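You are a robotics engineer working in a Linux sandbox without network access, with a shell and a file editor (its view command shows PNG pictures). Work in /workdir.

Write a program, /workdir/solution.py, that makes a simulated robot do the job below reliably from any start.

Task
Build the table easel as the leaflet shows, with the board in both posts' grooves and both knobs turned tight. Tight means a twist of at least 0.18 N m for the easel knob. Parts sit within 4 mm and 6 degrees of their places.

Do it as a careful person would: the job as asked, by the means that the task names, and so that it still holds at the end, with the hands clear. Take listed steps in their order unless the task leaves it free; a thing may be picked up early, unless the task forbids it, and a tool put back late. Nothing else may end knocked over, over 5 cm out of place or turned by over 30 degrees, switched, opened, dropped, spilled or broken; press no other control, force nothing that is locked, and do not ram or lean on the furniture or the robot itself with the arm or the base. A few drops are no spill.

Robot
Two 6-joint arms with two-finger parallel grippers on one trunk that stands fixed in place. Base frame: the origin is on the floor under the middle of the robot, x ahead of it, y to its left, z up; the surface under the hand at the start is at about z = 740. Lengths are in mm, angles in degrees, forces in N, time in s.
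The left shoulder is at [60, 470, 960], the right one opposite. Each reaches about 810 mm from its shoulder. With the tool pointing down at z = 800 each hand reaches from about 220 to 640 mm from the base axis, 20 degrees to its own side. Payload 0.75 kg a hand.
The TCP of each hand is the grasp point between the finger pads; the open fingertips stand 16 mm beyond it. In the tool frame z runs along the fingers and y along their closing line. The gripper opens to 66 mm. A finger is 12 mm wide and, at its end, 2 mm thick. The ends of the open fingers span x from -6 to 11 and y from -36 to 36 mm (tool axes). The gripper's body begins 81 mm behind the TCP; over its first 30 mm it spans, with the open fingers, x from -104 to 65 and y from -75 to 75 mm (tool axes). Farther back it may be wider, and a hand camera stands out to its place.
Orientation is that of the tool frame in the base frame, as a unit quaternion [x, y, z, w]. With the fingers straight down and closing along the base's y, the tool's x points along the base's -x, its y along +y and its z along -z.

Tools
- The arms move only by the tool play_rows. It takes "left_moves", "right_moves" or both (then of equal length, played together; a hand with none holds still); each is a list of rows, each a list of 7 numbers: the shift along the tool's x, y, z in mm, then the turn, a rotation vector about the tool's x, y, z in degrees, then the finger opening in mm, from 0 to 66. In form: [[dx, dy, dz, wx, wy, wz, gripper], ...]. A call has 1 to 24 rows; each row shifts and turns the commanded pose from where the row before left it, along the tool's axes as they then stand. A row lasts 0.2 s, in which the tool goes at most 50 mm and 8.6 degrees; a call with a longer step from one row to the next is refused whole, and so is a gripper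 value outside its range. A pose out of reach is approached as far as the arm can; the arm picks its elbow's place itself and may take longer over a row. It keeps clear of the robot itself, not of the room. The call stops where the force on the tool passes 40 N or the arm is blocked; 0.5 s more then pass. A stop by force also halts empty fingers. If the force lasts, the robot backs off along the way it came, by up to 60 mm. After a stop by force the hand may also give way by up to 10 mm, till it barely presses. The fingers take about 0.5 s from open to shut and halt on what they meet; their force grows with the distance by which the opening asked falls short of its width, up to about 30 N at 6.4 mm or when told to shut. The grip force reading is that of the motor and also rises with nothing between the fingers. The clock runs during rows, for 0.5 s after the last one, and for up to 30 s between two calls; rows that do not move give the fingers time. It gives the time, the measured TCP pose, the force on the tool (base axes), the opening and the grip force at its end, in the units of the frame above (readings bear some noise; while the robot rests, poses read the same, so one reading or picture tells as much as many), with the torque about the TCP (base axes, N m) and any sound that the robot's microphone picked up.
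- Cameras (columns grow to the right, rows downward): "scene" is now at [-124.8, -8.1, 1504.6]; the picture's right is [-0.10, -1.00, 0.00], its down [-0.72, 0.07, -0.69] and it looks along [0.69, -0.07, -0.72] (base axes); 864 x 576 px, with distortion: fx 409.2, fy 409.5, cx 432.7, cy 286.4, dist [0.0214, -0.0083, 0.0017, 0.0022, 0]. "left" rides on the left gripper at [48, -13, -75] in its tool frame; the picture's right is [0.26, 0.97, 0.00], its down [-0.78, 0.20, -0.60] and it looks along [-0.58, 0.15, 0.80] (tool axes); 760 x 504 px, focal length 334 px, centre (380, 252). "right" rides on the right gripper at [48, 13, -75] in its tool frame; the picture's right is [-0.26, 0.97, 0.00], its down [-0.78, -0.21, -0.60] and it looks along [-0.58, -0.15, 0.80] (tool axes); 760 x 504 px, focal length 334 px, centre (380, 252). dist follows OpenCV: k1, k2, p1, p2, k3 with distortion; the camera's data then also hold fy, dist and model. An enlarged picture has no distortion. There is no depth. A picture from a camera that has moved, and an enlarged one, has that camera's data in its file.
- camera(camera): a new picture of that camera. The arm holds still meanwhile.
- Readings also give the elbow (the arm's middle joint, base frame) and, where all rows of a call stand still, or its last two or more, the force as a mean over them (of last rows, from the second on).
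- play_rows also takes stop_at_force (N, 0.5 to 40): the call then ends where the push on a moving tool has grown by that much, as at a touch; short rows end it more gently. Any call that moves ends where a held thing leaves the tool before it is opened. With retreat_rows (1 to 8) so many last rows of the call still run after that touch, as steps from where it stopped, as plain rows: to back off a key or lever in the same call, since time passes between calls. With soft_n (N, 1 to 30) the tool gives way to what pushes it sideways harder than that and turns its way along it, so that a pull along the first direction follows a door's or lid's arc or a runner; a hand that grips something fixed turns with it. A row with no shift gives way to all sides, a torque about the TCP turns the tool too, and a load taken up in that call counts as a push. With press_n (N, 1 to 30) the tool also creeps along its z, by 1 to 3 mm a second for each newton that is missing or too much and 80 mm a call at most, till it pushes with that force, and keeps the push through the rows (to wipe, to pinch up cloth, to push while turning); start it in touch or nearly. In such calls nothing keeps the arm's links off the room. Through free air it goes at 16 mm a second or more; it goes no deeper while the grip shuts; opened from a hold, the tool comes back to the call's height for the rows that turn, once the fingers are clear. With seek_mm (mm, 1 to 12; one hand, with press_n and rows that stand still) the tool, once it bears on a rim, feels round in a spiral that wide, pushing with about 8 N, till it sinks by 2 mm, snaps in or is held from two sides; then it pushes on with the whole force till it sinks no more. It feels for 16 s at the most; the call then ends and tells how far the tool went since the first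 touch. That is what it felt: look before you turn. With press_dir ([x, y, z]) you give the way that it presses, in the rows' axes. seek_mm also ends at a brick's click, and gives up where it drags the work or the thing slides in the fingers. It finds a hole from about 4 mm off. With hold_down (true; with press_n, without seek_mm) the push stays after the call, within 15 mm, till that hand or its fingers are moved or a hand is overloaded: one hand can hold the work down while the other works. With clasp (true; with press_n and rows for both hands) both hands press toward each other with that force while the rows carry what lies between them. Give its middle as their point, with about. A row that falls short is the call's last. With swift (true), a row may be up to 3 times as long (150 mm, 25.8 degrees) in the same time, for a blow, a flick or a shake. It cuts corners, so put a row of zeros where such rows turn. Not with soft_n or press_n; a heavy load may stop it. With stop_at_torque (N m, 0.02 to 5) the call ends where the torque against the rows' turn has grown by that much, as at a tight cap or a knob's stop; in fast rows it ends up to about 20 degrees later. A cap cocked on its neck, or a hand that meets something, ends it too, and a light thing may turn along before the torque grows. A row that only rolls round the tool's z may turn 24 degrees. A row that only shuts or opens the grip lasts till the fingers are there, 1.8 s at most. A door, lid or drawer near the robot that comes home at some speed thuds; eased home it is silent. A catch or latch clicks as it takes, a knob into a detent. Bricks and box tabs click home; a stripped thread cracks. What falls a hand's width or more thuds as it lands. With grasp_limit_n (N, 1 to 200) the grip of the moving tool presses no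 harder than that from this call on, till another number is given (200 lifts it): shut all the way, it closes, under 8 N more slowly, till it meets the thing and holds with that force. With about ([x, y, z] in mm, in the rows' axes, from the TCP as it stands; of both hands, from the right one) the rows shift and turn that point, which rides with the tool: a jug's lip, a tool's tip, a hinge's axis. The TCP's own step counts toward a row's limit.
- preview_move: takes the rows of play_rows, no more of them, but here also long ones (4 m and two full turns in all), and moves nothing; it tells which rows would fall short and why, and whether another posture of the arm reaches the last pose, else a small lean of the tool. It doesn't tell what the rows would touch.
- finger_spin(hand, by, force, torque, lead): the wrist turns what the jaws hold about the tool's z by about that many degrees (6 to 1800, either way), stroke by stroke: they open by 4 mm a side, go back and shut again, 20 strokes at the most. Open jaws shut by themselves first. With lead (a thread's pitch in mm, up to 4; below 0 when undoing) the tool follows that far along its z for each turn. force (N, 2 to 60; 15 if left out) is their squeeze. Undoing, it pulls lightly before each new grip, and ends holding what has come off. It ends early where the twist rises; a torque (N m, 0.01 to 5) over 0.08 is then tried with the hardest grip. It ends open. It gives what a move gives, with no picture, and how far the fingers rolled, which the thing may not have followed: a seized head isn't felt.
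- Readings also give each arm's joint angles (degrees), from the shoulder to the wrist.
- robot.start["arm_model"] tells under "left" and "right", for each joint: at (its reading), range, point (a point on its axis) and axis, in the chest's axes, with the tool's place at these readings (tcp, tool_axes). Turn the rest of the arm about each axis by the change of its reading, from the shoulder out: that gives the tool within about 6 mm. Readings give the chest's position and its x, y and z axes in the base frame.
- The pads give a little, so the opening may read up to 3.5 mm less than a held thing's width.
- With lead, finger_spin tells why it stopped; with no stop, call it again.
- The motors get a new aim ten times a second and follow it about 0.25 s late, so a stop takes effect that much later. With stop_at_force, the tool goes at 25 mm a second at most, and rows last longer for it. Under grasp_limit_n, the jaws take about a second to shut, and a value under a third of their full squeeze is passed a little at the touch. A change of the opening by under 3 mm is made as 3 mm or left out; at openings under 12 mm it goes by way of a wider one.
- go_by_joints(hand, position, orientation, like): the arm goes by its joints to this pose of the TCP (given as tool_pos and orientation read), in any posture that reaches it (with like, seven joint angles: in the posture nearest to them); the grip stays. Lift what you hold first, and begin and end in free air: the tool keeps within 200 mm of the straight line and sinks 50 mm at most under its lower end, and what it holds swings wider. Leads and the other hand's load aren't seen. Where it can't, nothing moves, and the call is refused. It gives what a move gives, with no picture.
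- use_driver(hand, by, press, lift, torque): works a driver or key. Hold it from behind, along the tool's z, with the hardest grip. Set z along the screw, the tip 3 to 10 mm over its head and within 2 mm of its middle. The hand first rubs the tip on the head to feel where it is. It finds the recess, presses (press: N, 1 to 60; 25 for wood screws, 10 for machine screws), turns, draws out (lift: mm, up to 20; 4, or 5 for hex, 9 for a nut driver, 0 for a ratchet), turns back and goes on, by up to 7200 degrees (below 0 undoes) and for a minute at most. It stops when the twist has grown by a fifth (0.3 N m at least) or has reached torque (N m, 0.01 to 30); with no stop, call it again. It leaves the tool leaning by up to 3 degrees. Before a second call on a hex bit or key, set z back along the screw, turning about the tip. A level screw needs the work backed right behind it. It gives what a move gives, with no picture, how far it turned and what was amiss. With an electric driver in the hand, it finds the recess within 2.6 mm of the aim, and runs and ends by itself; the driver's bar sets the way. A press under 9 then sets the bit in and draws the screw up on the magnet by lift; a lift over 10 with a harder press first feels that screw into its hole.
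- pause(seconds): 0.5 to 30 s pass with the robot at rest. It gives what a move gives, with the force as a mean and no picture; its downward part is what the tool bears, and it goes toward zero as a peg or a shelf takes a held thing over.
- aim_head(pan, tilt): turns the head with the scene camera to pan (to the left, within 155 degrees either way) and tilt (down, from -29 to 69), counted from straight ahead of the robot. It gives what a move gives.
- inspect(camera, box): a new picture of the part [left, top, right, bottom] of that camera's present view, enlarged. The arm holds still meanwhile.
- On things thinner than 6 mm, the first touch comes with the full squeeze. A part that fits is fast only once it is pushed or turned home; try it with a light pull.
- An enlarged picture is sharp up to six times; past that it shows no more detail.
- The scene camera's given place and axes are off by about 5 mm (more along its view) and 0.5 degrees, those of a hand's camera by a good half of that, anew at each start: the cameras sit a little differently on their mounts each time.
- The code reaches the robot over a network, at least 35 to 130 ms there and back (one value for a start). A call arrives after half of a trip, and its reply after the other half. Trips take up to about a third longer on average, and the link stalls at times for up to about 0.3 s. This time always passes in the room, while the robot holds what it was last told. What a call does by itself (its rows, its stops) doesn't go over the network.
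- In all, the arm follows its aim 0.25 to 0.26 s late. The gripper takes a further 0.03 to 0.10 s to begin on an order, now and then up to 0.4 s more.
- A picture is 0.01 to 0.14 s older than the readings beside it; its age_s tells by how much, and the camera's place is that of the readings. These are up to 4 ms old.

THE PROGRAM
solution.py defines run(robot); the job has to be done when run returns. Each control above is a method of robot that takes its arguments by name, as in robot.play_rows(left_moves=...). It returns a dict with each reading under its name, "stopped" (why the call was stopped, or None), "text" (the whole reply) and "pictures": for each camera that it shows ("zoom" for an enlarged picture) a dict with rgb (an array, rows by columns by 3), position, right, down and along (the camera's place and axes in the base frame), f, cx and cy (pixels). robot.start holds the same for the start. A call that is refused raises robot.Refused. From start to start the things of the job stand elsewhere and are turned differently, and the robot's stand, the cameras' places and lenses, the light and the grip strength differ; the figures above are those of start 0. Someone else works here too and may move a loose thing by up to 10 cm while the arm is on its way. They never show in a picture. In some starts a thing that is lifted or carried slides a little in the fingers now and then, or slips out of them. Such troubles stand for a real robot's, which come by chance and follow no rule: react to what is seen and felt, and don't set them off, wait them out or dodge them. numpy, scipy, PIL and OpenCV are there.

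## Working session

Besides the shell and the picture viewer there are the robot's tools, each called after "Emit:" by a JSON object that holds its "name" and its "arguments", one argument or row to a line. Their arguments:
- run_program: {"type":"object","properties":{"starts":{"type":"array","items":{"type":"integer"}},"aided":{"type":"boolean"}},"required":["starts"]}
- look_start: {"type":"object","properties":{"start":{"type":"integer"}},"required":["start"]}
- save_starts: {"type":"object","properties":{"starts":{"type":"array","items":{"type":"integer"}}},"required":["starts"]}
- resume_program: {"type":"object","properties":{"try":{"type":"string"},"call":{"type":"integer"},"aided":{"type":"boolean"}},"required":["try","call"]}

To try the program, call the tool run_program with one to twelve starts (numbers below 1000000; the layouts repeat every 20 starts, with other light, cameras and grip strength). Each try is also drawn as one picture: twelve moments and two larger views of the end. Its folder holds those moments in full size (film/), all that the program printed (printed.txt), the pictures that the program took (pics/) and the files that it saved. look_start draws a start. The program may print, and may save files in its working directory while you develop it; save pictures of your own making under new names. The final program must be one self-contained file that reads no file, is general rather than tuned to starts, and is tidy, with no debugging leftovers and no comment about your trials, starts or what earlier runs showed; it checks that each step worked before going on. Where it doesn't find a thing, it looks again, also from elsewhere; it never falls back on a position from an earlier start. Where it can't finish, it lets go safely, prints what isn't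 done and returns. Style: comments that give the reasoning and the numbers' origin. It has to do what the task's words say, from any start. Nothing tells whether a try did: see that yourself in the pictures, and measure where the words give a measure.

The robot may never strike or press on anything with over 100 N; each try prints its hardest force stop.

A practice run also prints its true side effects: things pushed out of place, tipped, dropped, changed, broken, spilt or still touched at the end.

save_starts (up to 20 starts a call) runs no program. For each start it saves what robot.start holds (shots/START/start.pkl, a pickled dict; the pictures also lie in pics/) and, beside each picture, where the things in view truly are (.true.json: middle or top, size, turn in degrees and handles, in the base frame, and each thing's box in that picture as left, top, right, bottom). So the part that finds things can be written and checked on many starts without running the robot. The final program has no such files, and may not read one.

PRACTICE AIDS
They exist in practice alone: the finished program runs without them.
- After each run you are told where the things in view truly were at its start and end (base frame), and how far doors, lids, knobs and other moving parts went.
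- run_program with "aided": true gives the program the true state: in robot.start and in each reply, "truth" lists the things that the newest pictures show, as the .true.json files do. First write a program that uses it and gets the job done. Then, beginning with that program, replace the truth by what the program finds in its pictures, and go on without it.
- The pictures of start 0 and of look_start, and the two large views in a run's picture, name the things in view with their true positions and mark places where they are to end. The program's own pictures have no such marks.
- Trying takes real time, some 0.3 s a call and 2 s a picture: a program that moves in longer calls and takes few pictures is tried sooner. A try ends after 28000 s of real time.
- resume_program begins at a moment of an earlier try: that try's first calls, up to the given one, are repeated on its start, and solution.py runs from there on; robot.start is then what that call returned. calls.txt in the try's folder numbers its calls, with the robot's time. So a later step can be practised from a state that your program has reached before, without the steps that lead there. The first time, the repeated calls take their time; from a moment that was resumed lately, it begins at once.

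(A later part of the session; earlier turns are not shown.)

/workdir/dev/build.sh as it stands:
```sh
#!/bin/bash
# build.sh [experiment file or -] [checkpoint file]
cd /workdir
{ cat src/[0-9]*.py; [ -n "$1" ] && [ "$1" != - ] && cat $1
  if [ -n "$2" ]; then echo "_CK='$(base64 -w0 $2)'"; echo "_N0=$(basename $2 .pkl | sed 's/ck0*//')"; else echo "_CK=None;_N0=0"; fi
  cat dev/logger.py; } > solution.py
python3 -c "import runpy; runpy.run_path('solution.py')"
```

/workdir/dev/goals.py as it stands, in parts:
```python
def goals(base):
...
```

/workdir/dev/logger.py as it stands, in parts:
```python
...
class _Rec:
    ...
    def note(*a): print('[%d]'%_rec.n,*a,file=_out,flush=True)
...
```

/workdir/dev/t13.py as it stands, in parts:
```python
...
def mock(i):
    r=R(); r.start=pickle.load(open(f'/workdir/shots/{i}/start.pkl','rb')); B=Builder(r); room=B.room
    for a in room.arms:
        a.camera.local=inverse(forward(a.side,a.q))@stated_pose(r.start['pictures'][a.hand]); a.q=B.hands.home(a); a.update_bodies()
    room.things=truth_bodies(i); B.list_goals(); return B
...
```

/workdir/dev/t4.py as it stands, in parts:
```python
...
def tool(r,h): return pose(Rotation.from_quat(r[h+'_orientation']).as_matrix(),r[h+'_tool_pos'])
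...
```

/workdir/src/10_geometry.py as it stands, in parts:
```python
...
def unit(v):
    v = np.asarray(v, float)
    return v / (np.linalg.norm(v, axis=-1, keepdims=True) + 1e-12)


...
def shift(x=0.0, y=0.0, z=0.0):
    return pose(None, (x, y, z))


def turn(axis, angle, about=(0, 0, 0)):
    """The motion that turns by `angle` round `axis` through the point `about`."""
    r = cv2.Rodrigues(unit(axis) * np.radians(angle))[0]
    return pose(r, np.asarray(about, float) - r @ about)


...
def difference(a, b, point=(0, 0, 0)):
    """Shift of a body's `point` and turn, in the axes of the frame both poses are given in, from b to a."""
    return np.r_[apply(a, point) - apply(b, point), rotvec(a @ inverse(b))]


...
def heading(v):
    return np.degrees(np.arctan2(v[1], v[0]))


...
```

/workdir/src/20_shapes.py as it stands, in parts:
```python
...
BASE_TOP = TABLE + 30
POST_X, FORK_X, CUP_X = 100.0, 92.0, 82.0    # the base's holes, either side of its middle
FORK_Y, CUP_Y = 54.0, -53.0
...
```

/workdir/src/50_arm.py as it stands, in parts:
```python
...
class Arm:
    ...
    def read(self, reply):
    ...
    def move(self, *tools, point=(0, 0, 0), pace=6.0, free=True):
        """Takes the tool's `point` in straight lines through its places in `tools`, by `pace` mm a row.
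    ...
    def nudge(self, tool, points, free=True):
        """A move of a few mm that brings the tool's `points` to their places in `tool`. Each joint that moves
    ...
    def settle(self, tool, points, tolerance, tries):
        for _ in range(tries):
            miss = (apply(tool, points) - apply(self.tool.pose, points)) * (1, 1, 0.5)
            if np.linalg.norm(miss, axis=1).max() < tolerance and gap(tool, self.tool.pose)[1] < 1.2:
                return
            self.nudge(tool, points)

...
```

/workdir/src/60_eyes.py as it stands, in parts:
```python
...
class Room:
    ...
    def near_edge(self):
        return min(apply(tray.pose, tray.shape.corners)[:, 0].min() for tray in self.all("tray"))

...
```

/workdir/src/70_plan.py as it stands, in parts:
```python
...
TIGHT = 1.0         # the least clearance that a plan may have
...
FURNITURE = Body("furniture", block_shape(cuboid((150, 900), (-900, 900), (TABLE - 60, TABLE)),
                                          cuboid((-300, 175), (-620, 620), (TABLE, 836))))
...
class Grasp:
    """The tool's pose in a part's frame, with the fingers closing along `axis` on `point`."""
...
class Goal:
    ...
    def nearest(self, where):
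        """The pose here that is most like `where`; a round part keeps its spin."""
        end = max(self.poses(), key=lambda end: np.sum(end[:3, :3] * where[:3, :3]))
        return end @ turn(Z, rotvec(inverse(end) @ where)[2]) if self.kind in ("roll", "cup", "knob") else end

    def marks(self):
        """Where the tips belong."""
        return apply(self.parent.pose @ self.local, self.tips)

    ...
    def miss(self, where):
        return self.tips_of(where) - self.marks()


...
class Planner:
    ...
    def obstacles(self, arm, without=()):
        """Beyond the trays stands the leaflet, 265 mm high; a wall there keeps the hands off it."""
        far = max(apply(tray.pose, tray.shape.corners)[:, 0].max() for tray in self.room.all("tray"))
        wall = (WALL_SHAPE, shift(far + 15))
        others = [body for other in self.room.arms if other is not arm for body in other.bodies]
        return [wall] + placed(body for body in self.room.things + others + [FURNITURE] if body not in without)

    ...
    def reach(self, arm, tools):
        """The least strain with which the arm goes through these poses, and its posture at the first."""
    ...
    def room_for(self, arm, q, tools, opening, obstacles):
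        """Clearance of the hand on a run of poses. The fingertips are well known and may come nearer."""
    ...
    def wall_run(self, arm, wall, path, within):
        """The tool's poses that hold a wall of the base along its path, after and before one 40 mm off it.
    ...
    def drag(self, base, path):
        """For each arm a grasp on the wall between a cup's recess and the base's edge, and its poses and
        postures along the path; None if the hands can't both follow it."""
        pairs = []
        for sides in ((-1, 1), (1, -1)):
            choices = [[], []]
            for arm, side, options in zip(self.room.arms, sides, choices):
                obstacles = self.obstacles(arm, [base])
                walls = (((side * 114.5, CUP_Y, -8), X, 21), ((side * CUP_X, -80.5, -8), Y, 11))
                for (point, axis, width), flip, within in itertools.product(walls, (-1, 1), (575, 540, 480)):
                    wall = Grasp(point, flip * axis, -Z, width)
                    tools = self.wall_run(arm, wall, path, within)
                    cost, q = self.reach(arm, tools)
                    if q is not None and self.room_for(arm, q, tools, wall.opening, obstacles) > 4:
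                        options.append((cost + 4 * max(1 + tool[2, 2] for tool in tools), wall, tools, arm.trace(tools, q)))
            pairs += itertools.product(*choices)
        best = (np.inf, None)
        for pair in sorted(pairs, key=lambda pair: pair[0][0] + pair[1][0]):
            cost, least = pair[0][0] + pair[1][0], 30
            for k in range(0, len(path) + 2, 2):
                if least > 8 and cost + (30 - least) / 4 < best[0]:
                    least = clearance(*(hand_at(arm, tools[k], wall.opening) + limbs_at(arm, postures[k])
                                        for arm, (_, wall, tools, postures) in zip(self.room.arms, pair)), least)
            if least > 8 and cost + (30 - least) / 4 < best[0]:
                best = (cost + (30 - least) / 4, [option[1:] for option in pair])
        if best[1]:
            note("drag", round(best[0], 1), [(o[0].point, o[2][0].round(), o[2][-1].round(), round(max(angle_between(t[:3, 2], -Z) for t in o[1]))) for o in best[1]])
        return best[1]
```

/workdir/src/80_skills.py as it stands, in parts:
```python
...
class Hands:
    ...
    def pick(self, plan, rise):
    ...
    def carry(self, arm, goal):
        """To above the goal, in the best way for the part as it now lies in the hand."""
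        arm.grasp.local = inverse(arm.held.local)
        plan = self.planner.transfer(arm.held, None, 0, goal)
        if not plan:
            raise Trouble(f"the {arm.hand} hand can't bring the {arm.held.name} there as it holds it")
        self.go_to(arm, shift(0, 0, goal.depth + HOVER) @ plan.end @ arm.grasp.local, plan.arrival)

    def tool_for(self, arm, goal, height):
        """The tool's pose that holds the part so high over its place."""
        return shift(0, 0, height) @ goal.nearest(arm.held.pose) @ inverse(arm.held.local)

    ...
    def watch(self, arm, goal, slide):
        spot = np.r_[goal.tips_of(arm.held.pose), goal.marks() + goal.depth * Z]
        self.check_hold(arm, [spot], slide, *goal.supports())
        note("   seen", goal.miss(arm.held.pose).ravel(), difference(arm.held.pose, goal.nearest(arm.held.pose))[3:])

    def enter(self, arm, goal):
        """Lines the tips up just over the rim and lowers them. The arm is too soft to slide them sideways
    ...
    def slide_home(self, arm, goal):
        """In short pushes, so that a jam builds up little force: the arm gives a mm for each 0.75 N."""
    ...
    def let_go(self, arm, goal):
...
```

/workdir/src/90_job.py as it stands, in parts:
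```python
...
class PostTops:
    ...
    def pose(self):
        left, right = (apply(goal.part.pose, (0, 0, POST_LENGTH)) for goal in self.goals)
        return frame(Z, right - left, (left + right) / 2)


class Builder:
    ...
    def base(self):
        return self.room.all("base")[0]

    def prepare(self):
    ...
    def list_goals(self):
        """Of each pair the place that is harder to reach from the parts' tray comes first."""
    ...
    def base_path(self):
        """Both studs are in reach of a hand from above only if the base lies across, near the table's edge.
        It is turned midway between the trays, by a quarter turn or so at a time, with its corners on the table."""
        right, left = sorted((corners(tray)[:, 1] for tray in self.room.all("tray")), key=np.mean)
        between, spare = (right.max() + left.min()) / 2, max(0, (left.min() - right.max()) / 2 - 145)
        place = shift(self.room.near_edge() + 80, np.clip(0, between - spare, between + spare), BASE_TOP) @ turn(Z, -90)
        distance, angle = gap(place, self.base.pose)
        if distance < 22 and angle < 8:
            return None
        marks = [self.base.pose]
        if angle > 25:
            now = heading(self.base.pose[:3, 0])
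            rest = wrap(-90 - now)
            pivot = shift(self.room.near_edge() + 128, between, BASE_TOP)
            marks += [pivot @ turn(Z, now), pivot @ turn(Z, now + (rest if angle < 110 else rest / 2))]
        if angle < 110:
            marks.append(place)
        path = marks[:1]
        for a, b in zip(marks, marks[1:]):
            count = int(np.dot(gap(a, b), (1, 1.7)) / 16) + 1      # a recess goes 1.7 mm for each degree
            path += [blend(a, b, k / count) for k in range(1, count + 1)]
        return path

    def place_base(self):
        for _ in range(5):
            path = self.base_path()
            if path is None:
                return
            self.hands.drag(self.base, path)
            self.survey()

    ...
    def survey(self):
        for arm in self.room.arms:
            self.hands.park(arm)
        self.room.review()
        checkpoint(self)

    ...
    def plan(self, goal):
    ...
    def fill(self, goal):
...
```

```bash
cd /workdir; cat > dev/t17.py <<'E'
exec(open('/workdir/dev/t13.py').read().split("if __name__")[0])
for i in (7,):
    B=mock(i); P=B.planner; room=B.room; path=B.base_path(); print('start',i,room.near_edge(),[(p[:2,3].round(),round(heading(p[:3,0]))) for p in path[::3]])
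    for arm in room.arms:
        for side in (-1,1):
            for (point,axis,width),flip,w in itertools.product((((side*114.5,CUP_Y,-8),X,21),((side*CUP_X,-80.5,-8),Y,11)),(-1,1),(575,)):
                wall=Grasp(point,flip*axis,-Z,width); tools=P.wall_run(arm,wall,path,w)
                n=max([0]+[k for k in range(2,len(tools)+1) if P.reach(arm,tools[:k])[1] is not None])
                if not n: print(arm.hand,point,flip,'unreach'); continue
                c,q=P.reach(arm,tools[:n]); b=B.base
                names=['wall']+[x.name for x in room.things+room.arms[arm is room.arms[0]].bodies+[FURNITURE] if x is not b]
                v={nm+str(k):P.room_for(arm,q,tools[:n],wall.opening,[o]) for k,(nm,o) in enumerate(zip(names,P.obstacles(arm,[b])))}
                print(arm.hand,point,flip,n,round(c),' '.join('%s %.1f'%kv for kv in v.items() if kv[1]<5))
E
python3 dev/t17.py
```

```text
start 7 229.21458400350377 [(array([405., -83.]), -4), (array([369., -62.]), -4), (array([357., -56.]), -21), (array([357., -56.]), -47), (array([357., -56.]), -73), (array([345., -51.]), -90), (array([309., -38.]), -90)]
left (-114.5, -53.0, -8) -1 21 4 furniture19 2.2
left (-114.5, -53.0, -8) 1 21 5 furniture19 2.4
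left (-82.0, -80.5, -8) -1 unreach
left (-82.0, -80.5, -8) 1 unreach
left (114.5, -53.0, -8) -1 unreach
left (114.5, -53.0, -8) 1 unreach
left (82.0, -80.5, -8) -1 unreach
left (82.0, -80.5, -8) 1 unreach
right (-114.5, -53.0, -8) -1 21 4 
right (-114.5, -53.0, -8) 1 7 5 
right (-82.0, -80.5, -8) -1 21 1 
right (-82.0, -80.5, -8) 1 21 2 
right (114.5, -53.0, -8) -1 21 2 
right (114.5, -53.0, -8) 1 10 5 
right (82.0, -80.5, -8) -1 21 0 
right (82.0, -80.5, -8) 1 21 0 wall0 -0.5
```

```bash
cd /workdir; python3 - <<'E'
p='src/70_plan.py'; s=open(p).read()
s=s.replace("wall.opening, obstacles) > 4:","wall.opening, obstacles) > TIGHT:")
open(p,'w').write(s)
p='src/90_job.py'; s=open(p).read()
s=s.replace("pivot = shift(self.room.near_edge() + 128, between, BASE_TOP)","pivot = shift(max(self.room.near_edge() + 128, 375), between, BASE_TOP)")
open(p,'w').write(s)
E
cat > dev/e6.py <<'E'
def experiment(B):
    R,H=B.room,B.hands; B.prepare(); B.list_goals(); B.place_base()
    goal=B.goals[3]; plan=B.plan(goal); arm,part=plan.arm,plan.part
    H.pick(plan,30); H.carry(arm,goal); H.watch(arm,goal,1.5)
    axes=B.base.pose[:3,:3]; D=goal.depth
    for off in [(0,0),(1.5,0),(0,1.5),(-1.5,0),(0,-1.5),(0,0)]:
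      for way in ('plain','seek','sweep'):
        a=shift(*axes@np.r_[off,0])
        tips=H.tips(arm,goal); arm.move(H.tool_for(arm,goal,D+6),point=tips.mean(0),pace=4,free=False); H.watch(arm,goal,1); tips=H.tips(arm,goal)
        if way=='sweep':
            u=axes@unit([1,1,0]); foot=goal.marks()[0]+D*Z
            def T(back,h,th): return a@shift(*-back*u+h*Z)@turn(np.cross(Z,u),th,foot)@H.tool_for(arm,goal,D)
            arm.move(T(3.5,5,7),point=tips[0],pace=4); arm.settle(T(3.5,4,7),tips,1.0,3); m0=goal.miss(part.pose).ravel()
            arm.move(T(3.5,-2.5,7),T(-5,-5,7),T(-5,-9,2),T(0,-10,0),point=tips[0],pace=1.5,free=False); txt=''
        else:
            arm.settle(a@H.tool_for(arm,goal,D+2.5),tips,0.65,6); m0=goal.miss(part.pose).ravel(); txt=''
            if way=='plain': arm.nudge(a@H.tool_for(arm,goal,D-8),tips,free=False)
            else:
                r=R.robot.play_rows(**{arm.hand+'_moves':[[0,0,0,0,0,0,0]]*5},press_n=8,seek_mm=4,press_dir=(-arm.tool.pose[2,:3]).tolist())
                arm.read(r); arm.aim=None; txt=str(r['stopped'])+' '+r['text'][:260].replace('\n',' ')
        m1=goal.miss(part.pose).ravel(); H.watch(arm,goal,1.5)
        note('TEST',way,off,m0,m1,goal.miss(part.pose).ravel(),difference(part.pose,goal.nearest(part.pose))[3:],'base',B.base.pose[:2,3],txt)
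    arm.move(H.tool_for(arm,goal,D+8),point=tips.mean(0),pace=4,free=False)
    H.enter(arm,goal); H.slide_home(arm,goal); H.let_go(arm,goal); goal.part=part; B.survey()
    for g in (4,0,1,5,6,9,10): B.fill(B.goals[g])
E
dev/build.sh dev/e6.py
```

```text
(no output)
```

Emit:
{"name": "run_program", "arguments": {
  "starts": [0,7,8]
}}

```text
start 0: the program ran to its end; ended at 540 s after 335 calls; force stops 1, the hardest at 40 N; side effects: easel post0 is still touched; easel base is still touched; picture: runs/016_start0/film.png
truly, at the start (base frame, mm): easel base middle [418.0, -96.0, 755.0], turned -93.0 degrees; roll fork middle [348.0, 205.0, 750.0], turned -91.0 degrees; grooved post middle [462.0, -314.0, 755.0], turned -51.0 degrees; water cup middle [355.0, 338.0, 771.0], turned -95.0 degrees; roll fork middle [342.0, 137.0, 750.0], turned -98.0 degrees; grooved post middle [462.0, -368.0, 755.0], turned -51.0 degrees; water cup middle [349.0, 266.0, 771.0], turned -95.0 degrees; easel board middle [501.0, 225.0, 758.0], turned -95.0 degrees; easel rail middle [462.0, -426.0, 750.0], turned 1.0 degrees; paper roll middle [458.0, -504.0, 767.0], turned 1.0 degrees; easel knob middle [309.0, -349.0, 754.0], turned 91.0 degrees; easel knob middle [310.0, -429.0, 754.0], turned 91.0 degrees; easel tray middle [441.0, 230.0, 748.0], turned -95.0 degrees; easel tray middle [432.0, -418.0, 752.0], turned -89.0 degrees; leaflet middle [758.0, -142.0, 873.0], turned -85.0 degrees
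truly, at the end (base frame, mm): easel base middle [339.0, -66.0, 755.0], turned -92.0 degrees; roll fork middle [348.0, 205.0, 750.0], turned -91.0 degrees; grooved post middle [344.0, 34.0, 868.0], turned -91.0 degrees; water cup middle [355.0, 338.0, 771.0], turned -95.0 degrees; roll fork middle [342.0, 137.0, 750.0], turned -98.0 degrees; grooved post middle [462.0, -368.0, 755.0], turned -73.0 degrees; water cup middle [349.0, 266.0, 771.0], turned -95.0 degrees; easel board middle [501.0, 225.0, 758.0], turned -95.0 degrees; easel rail middle [462.0, -426.0, 750.0], turned 1.0 degrees; paper roll middle [458.0, -504.0, 767.0], turned 1.0 degrees; easel knob middle [309.0, -349.0, 754.0], turned 91.0 degrees; easel knob middle [310.0, -429.0, 754.0], turned 91.0 degrees; easel tray middle [441.0, 230.0, 748.0], turned -95.0 degrees; leaflet middle [758.0, -142.0, 873.0], turned -85.0 degrees
CRASH Trouble('the right arm was stopped: stopped in row 10 (right hand): the force on the tool passed its limit at 40 N (the readings are from after the stop); the commanded pose is now the measured one')
calls 333 wall 774 s

start 7: the program ran to its end; ended at 486 s after 275 calls; force stops 1, the hardest at 40 N; side effects: easel post0 is still touched; easel base is still touched; picture: runs/016_start7/film.png
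truly, at the start (base frame, mm): easel base middle [405.0, -83.0, 755.0], turned -4.0 degrees; roll fork middle [324.0, 222.0, 750.0], turned -81.0 degrees; grooved post middle [433.0, -262.0, 755.0], turned -59.0 degrees; water cup middle [309.0, 354.0, 771.0], turned -85.0 degrees; roll fork middle [329.0, 154.0, 750.0], turned -88.0 degrees; grooved post middle [432.0, -315.0, 755.0], turned -59.0 degrees; water cup middle [315.0, 282.0, 771.0], turned -85.0 degrees; easel board middle [472.0, 266.0, 758.0], turned -85.0 degrees; easel rail middle [429.0, -373.0, 750.0], turned -2.0 degrees; paper roll middle [421.0, -451.0, 767.0], turned -2.0 degrees; easel knob middle [279.0, -291.0, 754.0], turned 88.0 degrees; easel knob middle [268.0, -424.0, 754.0], turned -77.0 degrees; easel tray middle [412.0, 261.0, 748.0], turned -85.0 degrees; easel tray middle [399.0, -364.0, 752.0], turned -92.0 degrees; leaflet middle [703.0, -104.0, 873.0], turned -90.0 degrees
truly, at the end (base frame, mm): easel base middle [308.0, -33.0, 755.0], turned -90.0 degrees; roll fork middle [324.0, 222.0, 750.0], turned -81.0 degrees; grooved post middle [319.0, 61.0, 885.0], turned -91.0 degrees; water cup middle [309.0, 354.0, 771.0], turned -85.0 degrees; roll fork middle [329.0, 154.0, 750.0], turned -88.0 degrees; grooved post middle [432.0, -315.0, 755.0], turned -80.0 degrees; water cup middle [315.0, 282.0, 771.0], turned -85.0 degrees; easel board middle [472.0, 266.0, 758.0], turned -85.0 degrees; easel rail middle [429.0, -373.0, 750.0], turned -2.0 degrees; paper roll middle [421.0, -451.0, 767.0], turned -2.0 degrees; easel knob middle [279.0, -291.0, 754.0], turned 88.0 degrees; easel knob middle [268.0, -424.0, 754.0], turned -77.0 degrees; easel tray middle [412.0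, 261.0, 748.0], turned -85.0 degrees; leaflet middle [703.0, -104.0, 873.0], turned -90.0 degrees
CRASH Trouble('the right arm was stopped: stopped in row 11 (right hand): the force on the tool passed its limit at 40 N (the readings are from after the stop); the commanded pose is now the measured one')
calls 275 wall 707 s

start 8: the program ran to its end; ended at 1184 s after 711 calls; force stops 0; side effects: easel board is still touched; picture: runs/016_start8/film.png
truly, at the start (base frame, mm): easel base middle [453.0, 44.0, 755.0], turned -168.0 degrees; roll fork middle [346.0, 347.0, 750.0], turned -81.0 degrees; grooved post middle [479.0, -163.0, 755.0], turned -61.0 degrees; water cup middle [331.0, 479.0, 771.0], turned -85.0 degrees; roll fork middle [353.0, 279.0, 750.0], turned -88.0 degrees; grooved post middle [476.0, -217.0, 755.0], turned -61.0 degrees; water cup middle [337.0, 407.0, 771.0], turned -85.0 degrees; easel board middle [494.0, 393.0, 758.0], turned -85.0 degrees; easel rail middle [476.0, -289.0, 750.0], turned 168.0 degrees; paper roll middle [463.0, -353.0, 767.0], turned -3.0 degrees; easel knob middle [325.0, -189.0, 754.0], turned 87.0 degrees; easel knob middle [316.0, -321.0, 754.0], turned -36.0 degrees; easel tray middle [434.0, 388.0, 748.0], turned -85.0 degrees; easel tray middle [443.0, -266.0, 752.0], turned -93.0 degrees; leaflet middle [764.0, 68.0, 873.0], turned -94.0 degrees
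truly, at the end (base frame, mm): easel base middle [333.0, 58.0, 755.0], turned -91.0 degrees; roll fork middle [385.0, -35.0, 782.0], turned 179.0 degrees; grooved post middle [331.0, -42.0, 849.0], turned 89.0 degrees; water cup middle [326.0, 479.0, 771.0], turned -85.0 degrees; roll fork middle [390.0, 149.0, 782.0], turned 179.0 degrees; grooved post middle [336.0, 161.0, 849.0], turned -91.0 degrees; water cup middle [332.0, 407.0, 771.0], turned -85.0 degrees; easel board middle [351.0, 82.0, 1010.0], turned 101.0 degrees; easel rail middle [477.0, -291.0, 750.0], turned 168.0 degrees; paper roll middle [464.0, -354.0, 767.0], turned -3.0 degrees; easel knob middle [324.0, -208.0, 754.0], turned 75.0 degrees; easel knob middle [317.0, -323.0, 754.0], turned -36.0 degrees; easel tray middle [429.0, 387.0, 748.0], turned -85.0 degrees; easel tray middle [444.0, -267.0, 752.0], turned -93.0 degrees
CRASH Trouble("the post isn't where it was expected")
calls 703 wall 1969 s
```

```bash
cd /workdir; for s in 0 7 8; do echo == $s; grep "TEST" runs/016_start$s/notes.txt | tr -s ' ' | sed 's/left_tool.*//;s/time_s.*//' | cut -c1-250; done; grep  "dragged\|^\[[0-9]*\] base\|STOP" runs/016_start8/notes.txt | cut -c1-150 | awk 'NR%2==0' | head -16;  grep -h "^\[[0-9]*\] base" runs/016_start[07]/notes.txt
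```

```text
== 0
[95] TEST plain (0, 0) [ 0.19 0.58 24.27] [-0.26 -0.61 12.76] [-0.63 -0.11 12.79] [-0.96 0.73 -0.01] base [337.08 -63.91] 
[107] TEST seek (0, 0) [-0.29 -0.04 24.13] [1.71 3.59 1.07] [-0.25 -0.02 0.84] [-0.43 0.38 -0.61] base [336.99 -63.85] stopped in row 5 (right hand): it sank and bears again, or is held from two sides; the commanded pose is now the measured one 
[117] TEST sweep (0, 0) [-2.3 2.19 26.69] [ 0.36 -0.81 12.49] [-0.41 0.01 12.36] [ 0.34 0.07 -0.37] base [337.06 -63.81] 
[128] TEST plain (1.5, 0) [-0.03 -1.64 24.72] [-0.62 -1.53 14.58] [-0.64 -0.26 14.8 ] [0.29 0.14 0.05] base [337.14 -63.86] 
[140] TEST seek (1.5, 0) [-1.39 -1. 25.57] [ 1.61 4.47 -0.36] [-0.82 -0.03 0.49] [1.03 0.31 0.94] base [337.68 -66.65] None 
[151] TEST sweep (1.5, 0) [-2.28 0.32 25.4 ] [-0.77 -2.64 10.18] [-0.45 -0.32 10.06] [0.88 0.13 0.19] base [337.76 -66.64] 
[162] TEST plain (0, 1.5) [ 2.05 -0.08 24.45] [ 3.1 4.29 22.48] [ 2.73 0.69 22.64] [-0.56 0.16 0. ] base [337.79 -66.61] 
[170] TEST seek (0, 1.5) [ 1.88 -0.13 24.35] [ 4.5 4.75 20.12] [ 5.51 0.22 22.87] [ 1.73 -1.52 0.34] base [337.9 -66.57] None 
[180] TEST sweep (0, 1.5) [-1.61 2.54 26.39] [ 1.82 4.01 23.24] [ 0.75 2.97 22.92] [0.98 0.16 0.06] base [337.93 -66.64] 
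[192] TEST plain (-1.5, 0) [-0.46 0.55 22.88] [ 2.48 5.3 22.92] [ 2.39 4.64 22.96] [ 0.14 0.21 -0.09] base [337.98 -66.56] 
[199] TEST seek (-1.5, 0) [ 0.55 1.59 24.9 ] [-1.36 2.97 1.1 ] [-0.39 -0.14 0.78] [ 0.25 -0.7 0.4 ] base [338.01 -66.56] stopped in row 5 (right hand): it sank and bears again, or is held from two sides; the commanded pose is now the measured one 
[209] TEST sweep (-1.5, 0) [-2.4 4.05 26.61] [ 2.03 5.21 23.19] [ 0.96 4.6 21.27] [ 1.07 0.18 -0.33] base [338.04 -66.57] 
[221] TEST plain (0, -1.5) [-1.81 -1.09 22.3 ] [ 0.17 4. 20.79] [-0.16 0.54 20.57] [-1.12 0.41 0.41] base [338.12 -66.53] 
[228] TEST seek (0, -1.5) [-1.86 -0.24 24.88] [-1.59 5.64 2.36] [-0.43 -0.14 2.68] [-0.22 -0.31 -0.38] base [335.85 -65.89] None 
[240] TEST sweep (0, -1.5) [-4.15 2.11 25.92] [-0.86 -0.66 12.06] [-0.66 -0.11 11.72] [ 0.41 0. -0.67] base [335.78 -65.83] 
[250] TEST plain (0, 0) [ 0.35 -0.13 24.7 ] [ 0.52 2.53 21.12] [ 0.03 0.5 21.22] [-0.19 0.56 0.12] base [335.85 -65.81] 
[257] TEST seek (0, 0) [-0.44 0.43 24.8 ] [-2.68 -3.44 0.43] [-0.95 -0.61 0.74] [-1.64 -0.38 0.42] base [336.66 -65.34] None 
[268] TEST sweep (0, 0) [-2.2 3.16 27.02] [-0.46 -1.99 9.61] [-0.66 -0.14 9.82] [ 0.42 0.72 -0.29] base [335.11 -64.92] 
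== 7
[110] TEST plain (0, 0) [ 1.15 -0.82 23.68] [ 1.69 4.07 23.53] [ 1.93 1.34 23.67] [-0.04 -0.42 -0.06] base [302.83 -30.81] 
[119] TEST seek (0, 0) [-0.18 0.17 24.07] [ 4.16 7.85 22.02] [ 3.55 1.87 23.35] [ 0.82 -0.95 -2.89] base [302.99 -30.8 ] None 
[131] TEST sweep (0, 0) [-3.51 2.35 24.41] [ 3.05 5.17 23.62] [ 1.67 3.82 23.45] [ 0.45 -0.01 -0.04] base [302.97 -30.73] 
[138] TEST plain (1.5, 0) [-0.05 -1.58 23.34] [ 0.12 1.48 21.66] [-0.76 -0.14 21.65] [ 0.16 0.38 -0.21] base [302.87 -30.82] 
[148] TEST seek (1.5, 0) [ 0.42 -1.78 24.04] [ 3.64 6.31 21.32] [ 4.33 0.18 21.13] [ 0.3 -1.29 0.12] base [302.96 -30.84] None 
[158] TEST sweep (1.5, 0) [-2.55 1.62 25.76] [ 0.15 1.26 18.02] [-0.76 -0.22 17.78] [-0.15 0.18 -0.02] base [303.17 -30.78] 
[167] TEST plain (0, 1.5) [ 1.02 -0.01 24.29] [ 4.49 4.42 23.21] [ 4.05 3.49 23.28] [-0.01 0.09 -0.45] base [303.12 -30.68] 
[175] TEST seek (0, 1.5) [ 1.85 -0.18 24.07] [ 5.53 8.6 21.53] [ 4.28 2.12 21.27] [ 0.45 -0.5 -0.49] base [303.05 -30.79] None 
[187] TEST sweep (0, 1.5) [-0.04 2.99 28.7 ] [ 1.04 4.17 22.53] [ 0.51 0.98 22.29] [-0.27 0.15 0.24] base [303.17 -30.77] 
[198] TEST plain (-1.5, 0) [-0.08 1.07 24.02] [ 1.06 6.59 22.41] [ 0.25 0.66 22.14] [-1.68 0.19 0.57] base [303.21 -30.77] 
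[206] TEST seek (-1.5, 0) [-0.1 1.74 24.68] [-11.25 -1.44 22.19] [-10.92 6.36 22.34] [ 0.39 -0.99 5. ] base [303.34 -30.79] None 
[218] TEST sweep (-1.5, 0) [ 0.8 5.34 31.67] [-0.92 6.33 23.07] [-1.17 5.88 22.13] [ 0.97 -0.4 0.65] base [303.38 -30.74] 
[227] TEST plain (0, -1.5) [-1.65 0.47 24.05] [-0.74 1.58 19.09] [-0.82 -0.17 19.27] [-0.5 0.57 0.34] base [303.41 -30.71] 
[235] TEST seek (0, -1.5) [-1.1 -0.32 24.76] [-17.83 8.34 21.03] [-17.91 7.68 22.17] [ 1.3 -1.28 3.97] base [303.48 -30.71] None 
[247] TEST sweep (0, -1.5) [-1.14 3.37 31.94] [-1.29 5.45 21.97] [-1.12 5.09 21.84] [ 1.09 -0.4 0.13] base [303.43 -30.74] 
[259] TEST plain (0, 0) [-0.25 0.96 25.46] [-0.85 1.42 20.31] [-0.85 -0.18 20.46] [-0.61 0.13 0.32] base [303.56 -30.64] 
[266] TEST seek (0, 0) [-0.57 0.11 24.73] [-10.76 2.85 22.41] [-10.84 2.82 22.59] [ 0.34 -0.63 4.36] base [303.49 -30.67] None 
== 8
[114] TEST plain (0, 0) [ 0.74 -0.27 24.5 ] [ 0.73 3.26 22.28] [ 0.79 0.94 22.32] [-0.58 0.26 0.07] base [326.41 25.57] 
[120] TEST seek (0, 0) [-0.15 -0.33 24.64] [0.53 5.29 1.06] [-0.24 -0.15 1.03] [-0.53 -0.24 0.15] base [326.28 25.42] stopped in row 5 (right hand): it sank and bears again, or is held from two sides; the commanded pose is now the measured one 
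[131] TEST sweep (0, 0) [-2.49 1.9 25.42] [ 0.3 -0.05 11.89] [-0.5 -0.12 11.53] [ 0.01 0.13 -0.03] base [326.28 25.5 ] 
[139] TEST plain (1.5, 0) [-0.02 -1.16 24.79] [ 0.45 2.39 21.15] [-0.5 -0.29 21.38] [-0.53 0.5 -0.39] base [326.25 25.41] 
[150] TEST seek (1.5, 0) [-0.61 -1.42 24.8 ] [ 4.05 11.22 -0.8 ] [-0.58 -0.24 1.49] [-0.42 0.82 0.13] base [326.1 24.63] None 
[160] TEST sweep (1.5, 0) [-2.6 0.37 25.81] [-1.66 -1.68 10.12] [-0.51 -0.11 10. ] [ 0.52 -0.25 0.42] base [326.09 24.68] 
[171] TEST plain (0, 1.5) [ 1.26 -0.28 24.01] [ 2.51 4.33 23.45] [ 1.28 1.42 23.59] [-0.26 0.14 -0.02] base [326.23 24.55] 
[179] TEST seek (0, 1.5) [ 1.28 0.38 24.54] [-0.52 2.94 4.47] [-0.24 -0.12 4.97] [-0.11 -0.61 0.95] base [326.03 24.54] stopped in row 5 (right hand): it sank and bears again, or is held from two sides; the commanded pose is now the measured one 
[191] TEST sweep (0, 1.5) [-1.22 2.26 25.77] [ 2.75 5. 23.54] [ 1.6 5. 23.48] [ 1.26 -0.07 0.07] base [326.06 24.59] 
[200] TEST plain (-1.5, 0) [-0.35 1.06 24.34] [ 0.83 6.22 23.68] [ 1.15 0.83 22.39] [-1.27 0.14 0.2 ] base [326.05 24.5 ] 
[207] TEST seek (-1.5, 0) [ 0.21 1.1 23.56] [-1.38 -5.34 2.5 ] [-0.55 -0.1 2.96] [-0.1 -0.02 0.43] base [325.9 24.49] stopped in row 5 (right hand): it sank and bears again, or is held from two sides; the commanded pose is now the measured one 
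[216] TEST sweep (-1.5, 0) [-2.57 4.46 26.16] [ 1.37 5.97 24.71] [-0.03 6.82 25.26] [ 1.73 0.15 -0.11] base [325.94 24.58] 
[223] TEST plain (0, -1.5) [-1.38 0.07 24.23] [-1.79 -1.32 13.33] [-1.01 -0.43 13.25] [-0.15 0.19 0.23] base [325.83 24.6 ] 
[231] TEST seek (0, -1.5) [-1.09 0.36 24.7 ] [0.86 3.73 6.33] [ 0.15 -0.11 3.36] [ 0.83 -1.38 -0.77] base [325.41 23.51] None 
[243] TEST sweep (0, -1.5) [-5.95 -0.2 19.09] [-3.75 2.15 15.97] [-1.55 -0.5 16.02] [-1.28 0.24 -0.89] base [325.21 21.13] 
[253] TEST plain (0, 0) [-0. 0.32 25.29] [ 1.24 4.07 22.9 ] [ 0.08 0.52 21.71] [-0.35 0.75 -0.8 ] base [323.95 21.13] 
[263] TEST seek (0, 0) [-0.39 0. 25.08] [ 1.51 10.61 8.02] [-0.18 -0.54 7.84] [-1.53 -0.12 -0.37] base [324.26 22.29] None 
[275] TEST sweep (0, 0) [-2.63 2.5 26.71] [ 3.47 4.19 23.31] [ 1.77 4.43 23.07] [ 1.43 0.24 -1.67] base [325.04 22.17] 
[52]    dragged 2 [ 4.  2.  1.  4. -1.  1.] [-1.2 -0.9 -1.5  0.1] [ 2. -1. -4.] [ 9. 12. -4.] 11.8 22.5
[54]    dragged 4 [ 3.  2.  2.  3. -2.  1.] [-2.2 -1.8 -3.1  0.6] [ 8. -3. -3.] [ 4. -0. -1.] 11.3 22.3
[56]    dragged 6 [-1. -2.  4. -4.  2.  1.] [-2.1 -1.5 -2.6  0.4] [10. -5. -2.] [ 3.  5. -3.] 11.1 22.1
[58]    dragged 8 [-1. -1.  4. -4.  2.  1.] [-1.4 -0.6 -0.7 -0.5] [ 9. -6. -2.] [ 6. 12. -4.] 11.1 22.1
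[60]    dragged 10 [ 1. -1.  4. -2.  0.  1.] [-1.3 -0.2  0.4 -0.8] [ 8. -5. -3.] [ 4.  9. -4.] 11.1 21.6
[62]    dragged 12 [ 2.  1.  4. -1.  2.  2.] [-2.  -0.5  0.6 -1.3] [ 7. -3. -1.] [ 3. 10. -3.] 11.3 21.6
[64]    dragged 14 [ 7.  3.  4. -1.  3.  3.] [-4.1 -1.9  1.6 -2.5] [ 8.  1. 12.] [ 3. 12. -5.] 11.5 21.6
[66]    dragged 16 [7. 2. 4. 6. 2. 3.] [-5.9 -2.5 -0.8 -2.9] [ 8.  4. 10.] [ 9. 14. -4.] 11.3 21.2
[68]    dragged 18 [ 0. -0.  2.  2.  1.  3.] [-5.8 -2.3 -1.7 -2.7] [ 3. 10.  5.] [ 6.  9. -2.] 11.3 21.2
[78] base [328.05  25.66] -90.39128921118203 wanted [327.54  25.7 ] -89.99999999990999
[177] STOPPED play_rows stopped in row 5 (right hand): it sank and bears again, or is held from two sides; the commanded pose is now the measured one
[64] base [337.99 -64.12] -90.71786893409559 wanted [339.39 -63.89] -89.99999999991098
[77] base [303.17 -30.83] -89.91973463613729 wanted [302.75 -31.86] -89.99999999990999
```

```bash
cd /workdir && ls -la . src dev runs | head -120 && wc -l src/*.py
```

```text
.:
total 136
drwxr-xr-x  8 agent agent   4096 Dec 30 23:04 .
drwxr-xr-x 22 root  root    4096 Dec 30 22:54 ..
drwxr-xr-x  3 agent agent   4096 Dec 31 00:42 dev
drwxr-xr-x  2 agent agent   4096 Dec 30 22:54 pics
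drwxr-xr-x 30 agent agent   4096 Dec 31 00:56 runs
drwxr-xr-x 22 agent agent   4096 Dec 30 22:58 shots
-rw-r--r--  1 agent agent 104848 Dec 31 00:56 solution.py
drwxr-xr-x  2 agent agent   4096 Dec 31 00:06 src
drwxr-xr-x  3 agent agent   4096 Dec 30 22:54 start0

dev:
total 13112
drwxr-xr-x 3 agent agent    4096 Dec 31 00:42 .
drwxr-xr-x 8 agent agent    4096 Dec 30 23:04 ..
-rw-r--r-- 1 agent agent 1285479 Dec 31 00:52 a.png
-rw-r--r-- 1 agent agent 3863781 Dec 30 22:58 all0.png
-rw-r--r-- 1 agent agent 3777479 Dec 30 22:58 all1.png
-rw-r--r-- 1 agent agent 2146184 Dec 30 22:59 b.png
-rwxr-xr-x 1 agent agent     364 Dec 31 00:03 build.sh
-rw-r--r-- 1 agent agent  183915 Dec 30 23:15 cal.pkl
-rw-r--r-- 1 agent agent     571 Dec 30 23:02 chk.py
-rw-r--r-- 1 agent agent    1374 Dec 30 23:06 col.py
-rw-r--r-- 1 agent agent  219815 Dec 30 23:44 d_board.png
-rw-r--r-- 1 agent agent  295518 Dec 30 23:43 d_cup.png
-rw-r--r-- 1 agent agent  119554 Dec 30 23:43 d_knob.png
-rw-r--r-- 1 agent agent  126264 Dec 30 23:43 d_post.png
-rw-r--r-- 1 agent agent  151644 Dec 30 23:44 d_rail.png
-rw-r--r-- 1 agent agent  161027 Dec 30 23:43 d_roll.png
-rw-r--r-- 1 agent agent  898689 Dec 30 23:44 d_tray.png
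-rw-r--r-- 1 agent agent    1876 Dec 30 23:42 dims.py
-rw-r--r-- 1 agent agent     456 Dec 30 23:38 draw.py
-rw-r--r-- 1 agent agent    1695 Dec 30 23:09 e1.py
-rw-r--r-- 1 agent agent    1869 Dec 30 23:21 e2.py
-rw-r--r-- 1 agent agent    1231 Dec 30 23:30 e3.py
-rw-r--r-- 1 agent agent     769 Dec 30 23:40 e4.py
-rw-r--r-- 1 agent agent    1648 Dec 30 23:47 e5.py
-rw-r--r-- 1 agent agent    1867 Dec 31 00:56 e6.py
-rw-r--r-- 1 agent agent    2134 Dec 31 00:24 fits.py
-rw-r--r-- 1 agent agent    1064 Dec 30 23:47 goals.py
-rw-r--r-- 1 agent agent     685 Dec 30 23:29 lay.py
-rw-r--r-- 1 agent agent    1476 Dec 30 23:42 lib.py
-rw-r--r-- 1 agent agent    3857 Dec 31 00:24 logger.py
-rw-r--r-- 1 agent agent     710 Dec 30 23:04 mont.py
-rw-r--r-- 1 agent agent     547 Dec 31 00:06 o1.txt
-rw-r--r-- 1 agent agent    3430 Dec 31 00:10 o2.txt
-rw-r--r-- 1 agent agent     654 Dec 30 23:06 r2.py
-rw-r--r-- 1 agent agent     700 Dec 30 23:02 rect.py
drwxr-xr-x 2 agent agent    4096 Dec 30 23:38 src_v0
-rw-r--r-- 1 agent agent     501 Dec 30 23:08 t1.py
-rw-r--r-- 1 agent agent     712 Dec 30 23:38 t10.py
-rw-r--r-- 1 agent agent     969 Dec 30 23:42 t11.py
-rw-r--r-- 1 agent agent    3631 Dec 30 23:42 t12.py
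-rw-r--r-- 1 agent agent    2275 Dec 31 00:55 t13.py
-rw-r--r-- 1 agent agent     858 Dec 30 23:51 t14.py
-rw-r--r-- 1 agent agent    1819 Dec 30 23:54 t15.py
-rw-r--r-- 1 agent agent     606 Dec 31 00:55 t16.py
-rw-r--r-- 1 agent agent    1115 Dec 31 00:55 t17.py
-rw-r--r-- 1 agent agent    1265 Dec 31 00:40 t18.py
-rw-r--r-- 1 agent agent    1861 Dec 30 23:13 t2.py
-rw-r--r-- 1 agent agent    2312 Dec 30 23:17 t3.py
-rw-r--r-- 1 agent agent    1637 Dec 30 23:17 t4.py
-rw-r--r-- 1 agent agent     659 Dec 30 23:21 t5.py
-rw-r--r-- 1 agent agent    1281 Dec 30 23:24 t6.py
-rw-r--r-- 1 agent agent     629 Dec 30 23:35 t7.py
-rw-r--r-- 1 agent agent     338 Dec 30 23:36 t8.py
-rw-r--r-- 1 agent agent    1139 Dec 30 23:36 t9.py

runs:
total 120
drwxr-xr-x 30 agent agent 4096 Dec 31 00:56 .
drwxr-xr-x  8 agent agent 4096 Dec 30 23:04 ..
drwxr-xr-x  4 agent agent 4096 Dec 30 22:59 002_start0
drwxr-xr-x  4 agent agent 4096 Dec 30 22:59 003_start0
drwxr-xr-x  4 agent agent 4096 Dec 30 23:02 004_start0
drwxr-xr-x  4 agent agent 4096 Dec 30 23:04 005_start7
drwxr-xr-x  4 agent agent 4096 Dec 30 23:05 006_start0
drwxr-xr-x  4 agent agent 4096 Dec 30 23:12 007_start0
drwxr-xr-x  4 agent agent 4096 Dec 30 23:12 007_start2
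drwxr-xr-x  4 agent agent 4096 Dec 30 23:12 007_start9
drwxr-xr-x  4 agent agent 4096 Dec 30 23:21 008_start0
drwxr-xr-x  4 agent agent 4096 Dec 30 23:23 009_start0
drwxr-xr-x  4 agent agent 4096 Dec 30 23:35 010_start0
drwxr-xr-x  4 agent agent 4096 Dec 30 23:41 011_start0
drwxr-xr-x  4 agent agent 4096 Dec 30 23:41 011_start16
drwxr-xr-x  4 agent agent 4096 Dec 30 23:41 011_start8
drwxr-xr-x  4 agent agent 4096 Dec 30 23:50 012_start15
drwxr-xr-x  4 agent agent 4096 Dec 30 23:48 012_start5
drwxr-xr-x  4 agent agent 4096 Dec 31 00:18 013_start0
drwxr-xr-x  4 agent agent 4096 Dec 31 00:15 013_start1
drwxr-xr-x  4 agent agent 4096 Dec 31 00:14 013_start12
drwxr-xr-x  4 agent agent 4096 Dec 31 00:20 013_start8
drwxr-xr-x  4 agent agent 4096 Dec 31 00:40 014_start0
drwxr-xr-x  4 agent agent 4096 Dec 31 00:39 014_start1
drwxr-xr-x  4 agent agent 4096 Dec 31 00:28 014_start12
drwxr-xr-x  4 agent agent 4096 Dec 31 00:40 014_start8
drwxr-xr-x  4 agent agent 4096 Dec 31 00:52 015_start0
drwxr-xr-x  4 agent agent 4096 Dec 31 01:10 016_start0
drwxr-xr-x  4 agent agent 4096 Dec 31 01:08 016_start7
drwxr-xr-x  4 agent agent 4096 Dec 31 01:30 016_start8

src:
total 120
drwxr-xr-x 2 agent agent  4096 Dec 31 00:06 .
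drwxr-xr-x 8 agent agent  4096 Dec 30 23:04 ..
-rw-r--r-- 1 agent agent  2637 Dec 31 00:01 10_geometry.py
-rw-r--r-- 1 agent agent 13351 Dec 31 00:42 20_shapes.py
-rw-r--r-- 1 agent agent 17551 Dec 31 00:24 30_vision.py
-rw-r--r-- 1 agent agent  2832 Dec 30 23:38 40_kinematics.py
-rw-r--r-- 1 agent agent 12533 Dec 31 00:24 50_arm.py
-rw-r--r-- 1 agent agent 12205 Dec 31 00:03 60_eyes.py
-rw-r--r-- 1 agent agent 18899 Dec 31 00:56 70_plan.py
-rw-r--r-- 1 agent agent 11217 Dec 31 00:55 80_skills.py
-rw-r--r-- 1 agent agent  7884 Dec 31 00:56 90_job.py
   94 src/10_geometry.py
  283 src/20_shapes.py
  316 src/30_vision.py
   64 src/40_kinematics.py
  231 src/50_arm.py
  252 src/60_eyes.py
  343 src/70_plan.py
  228 src/80_skills.py
  169 src/90_job.py
 1980 total
```

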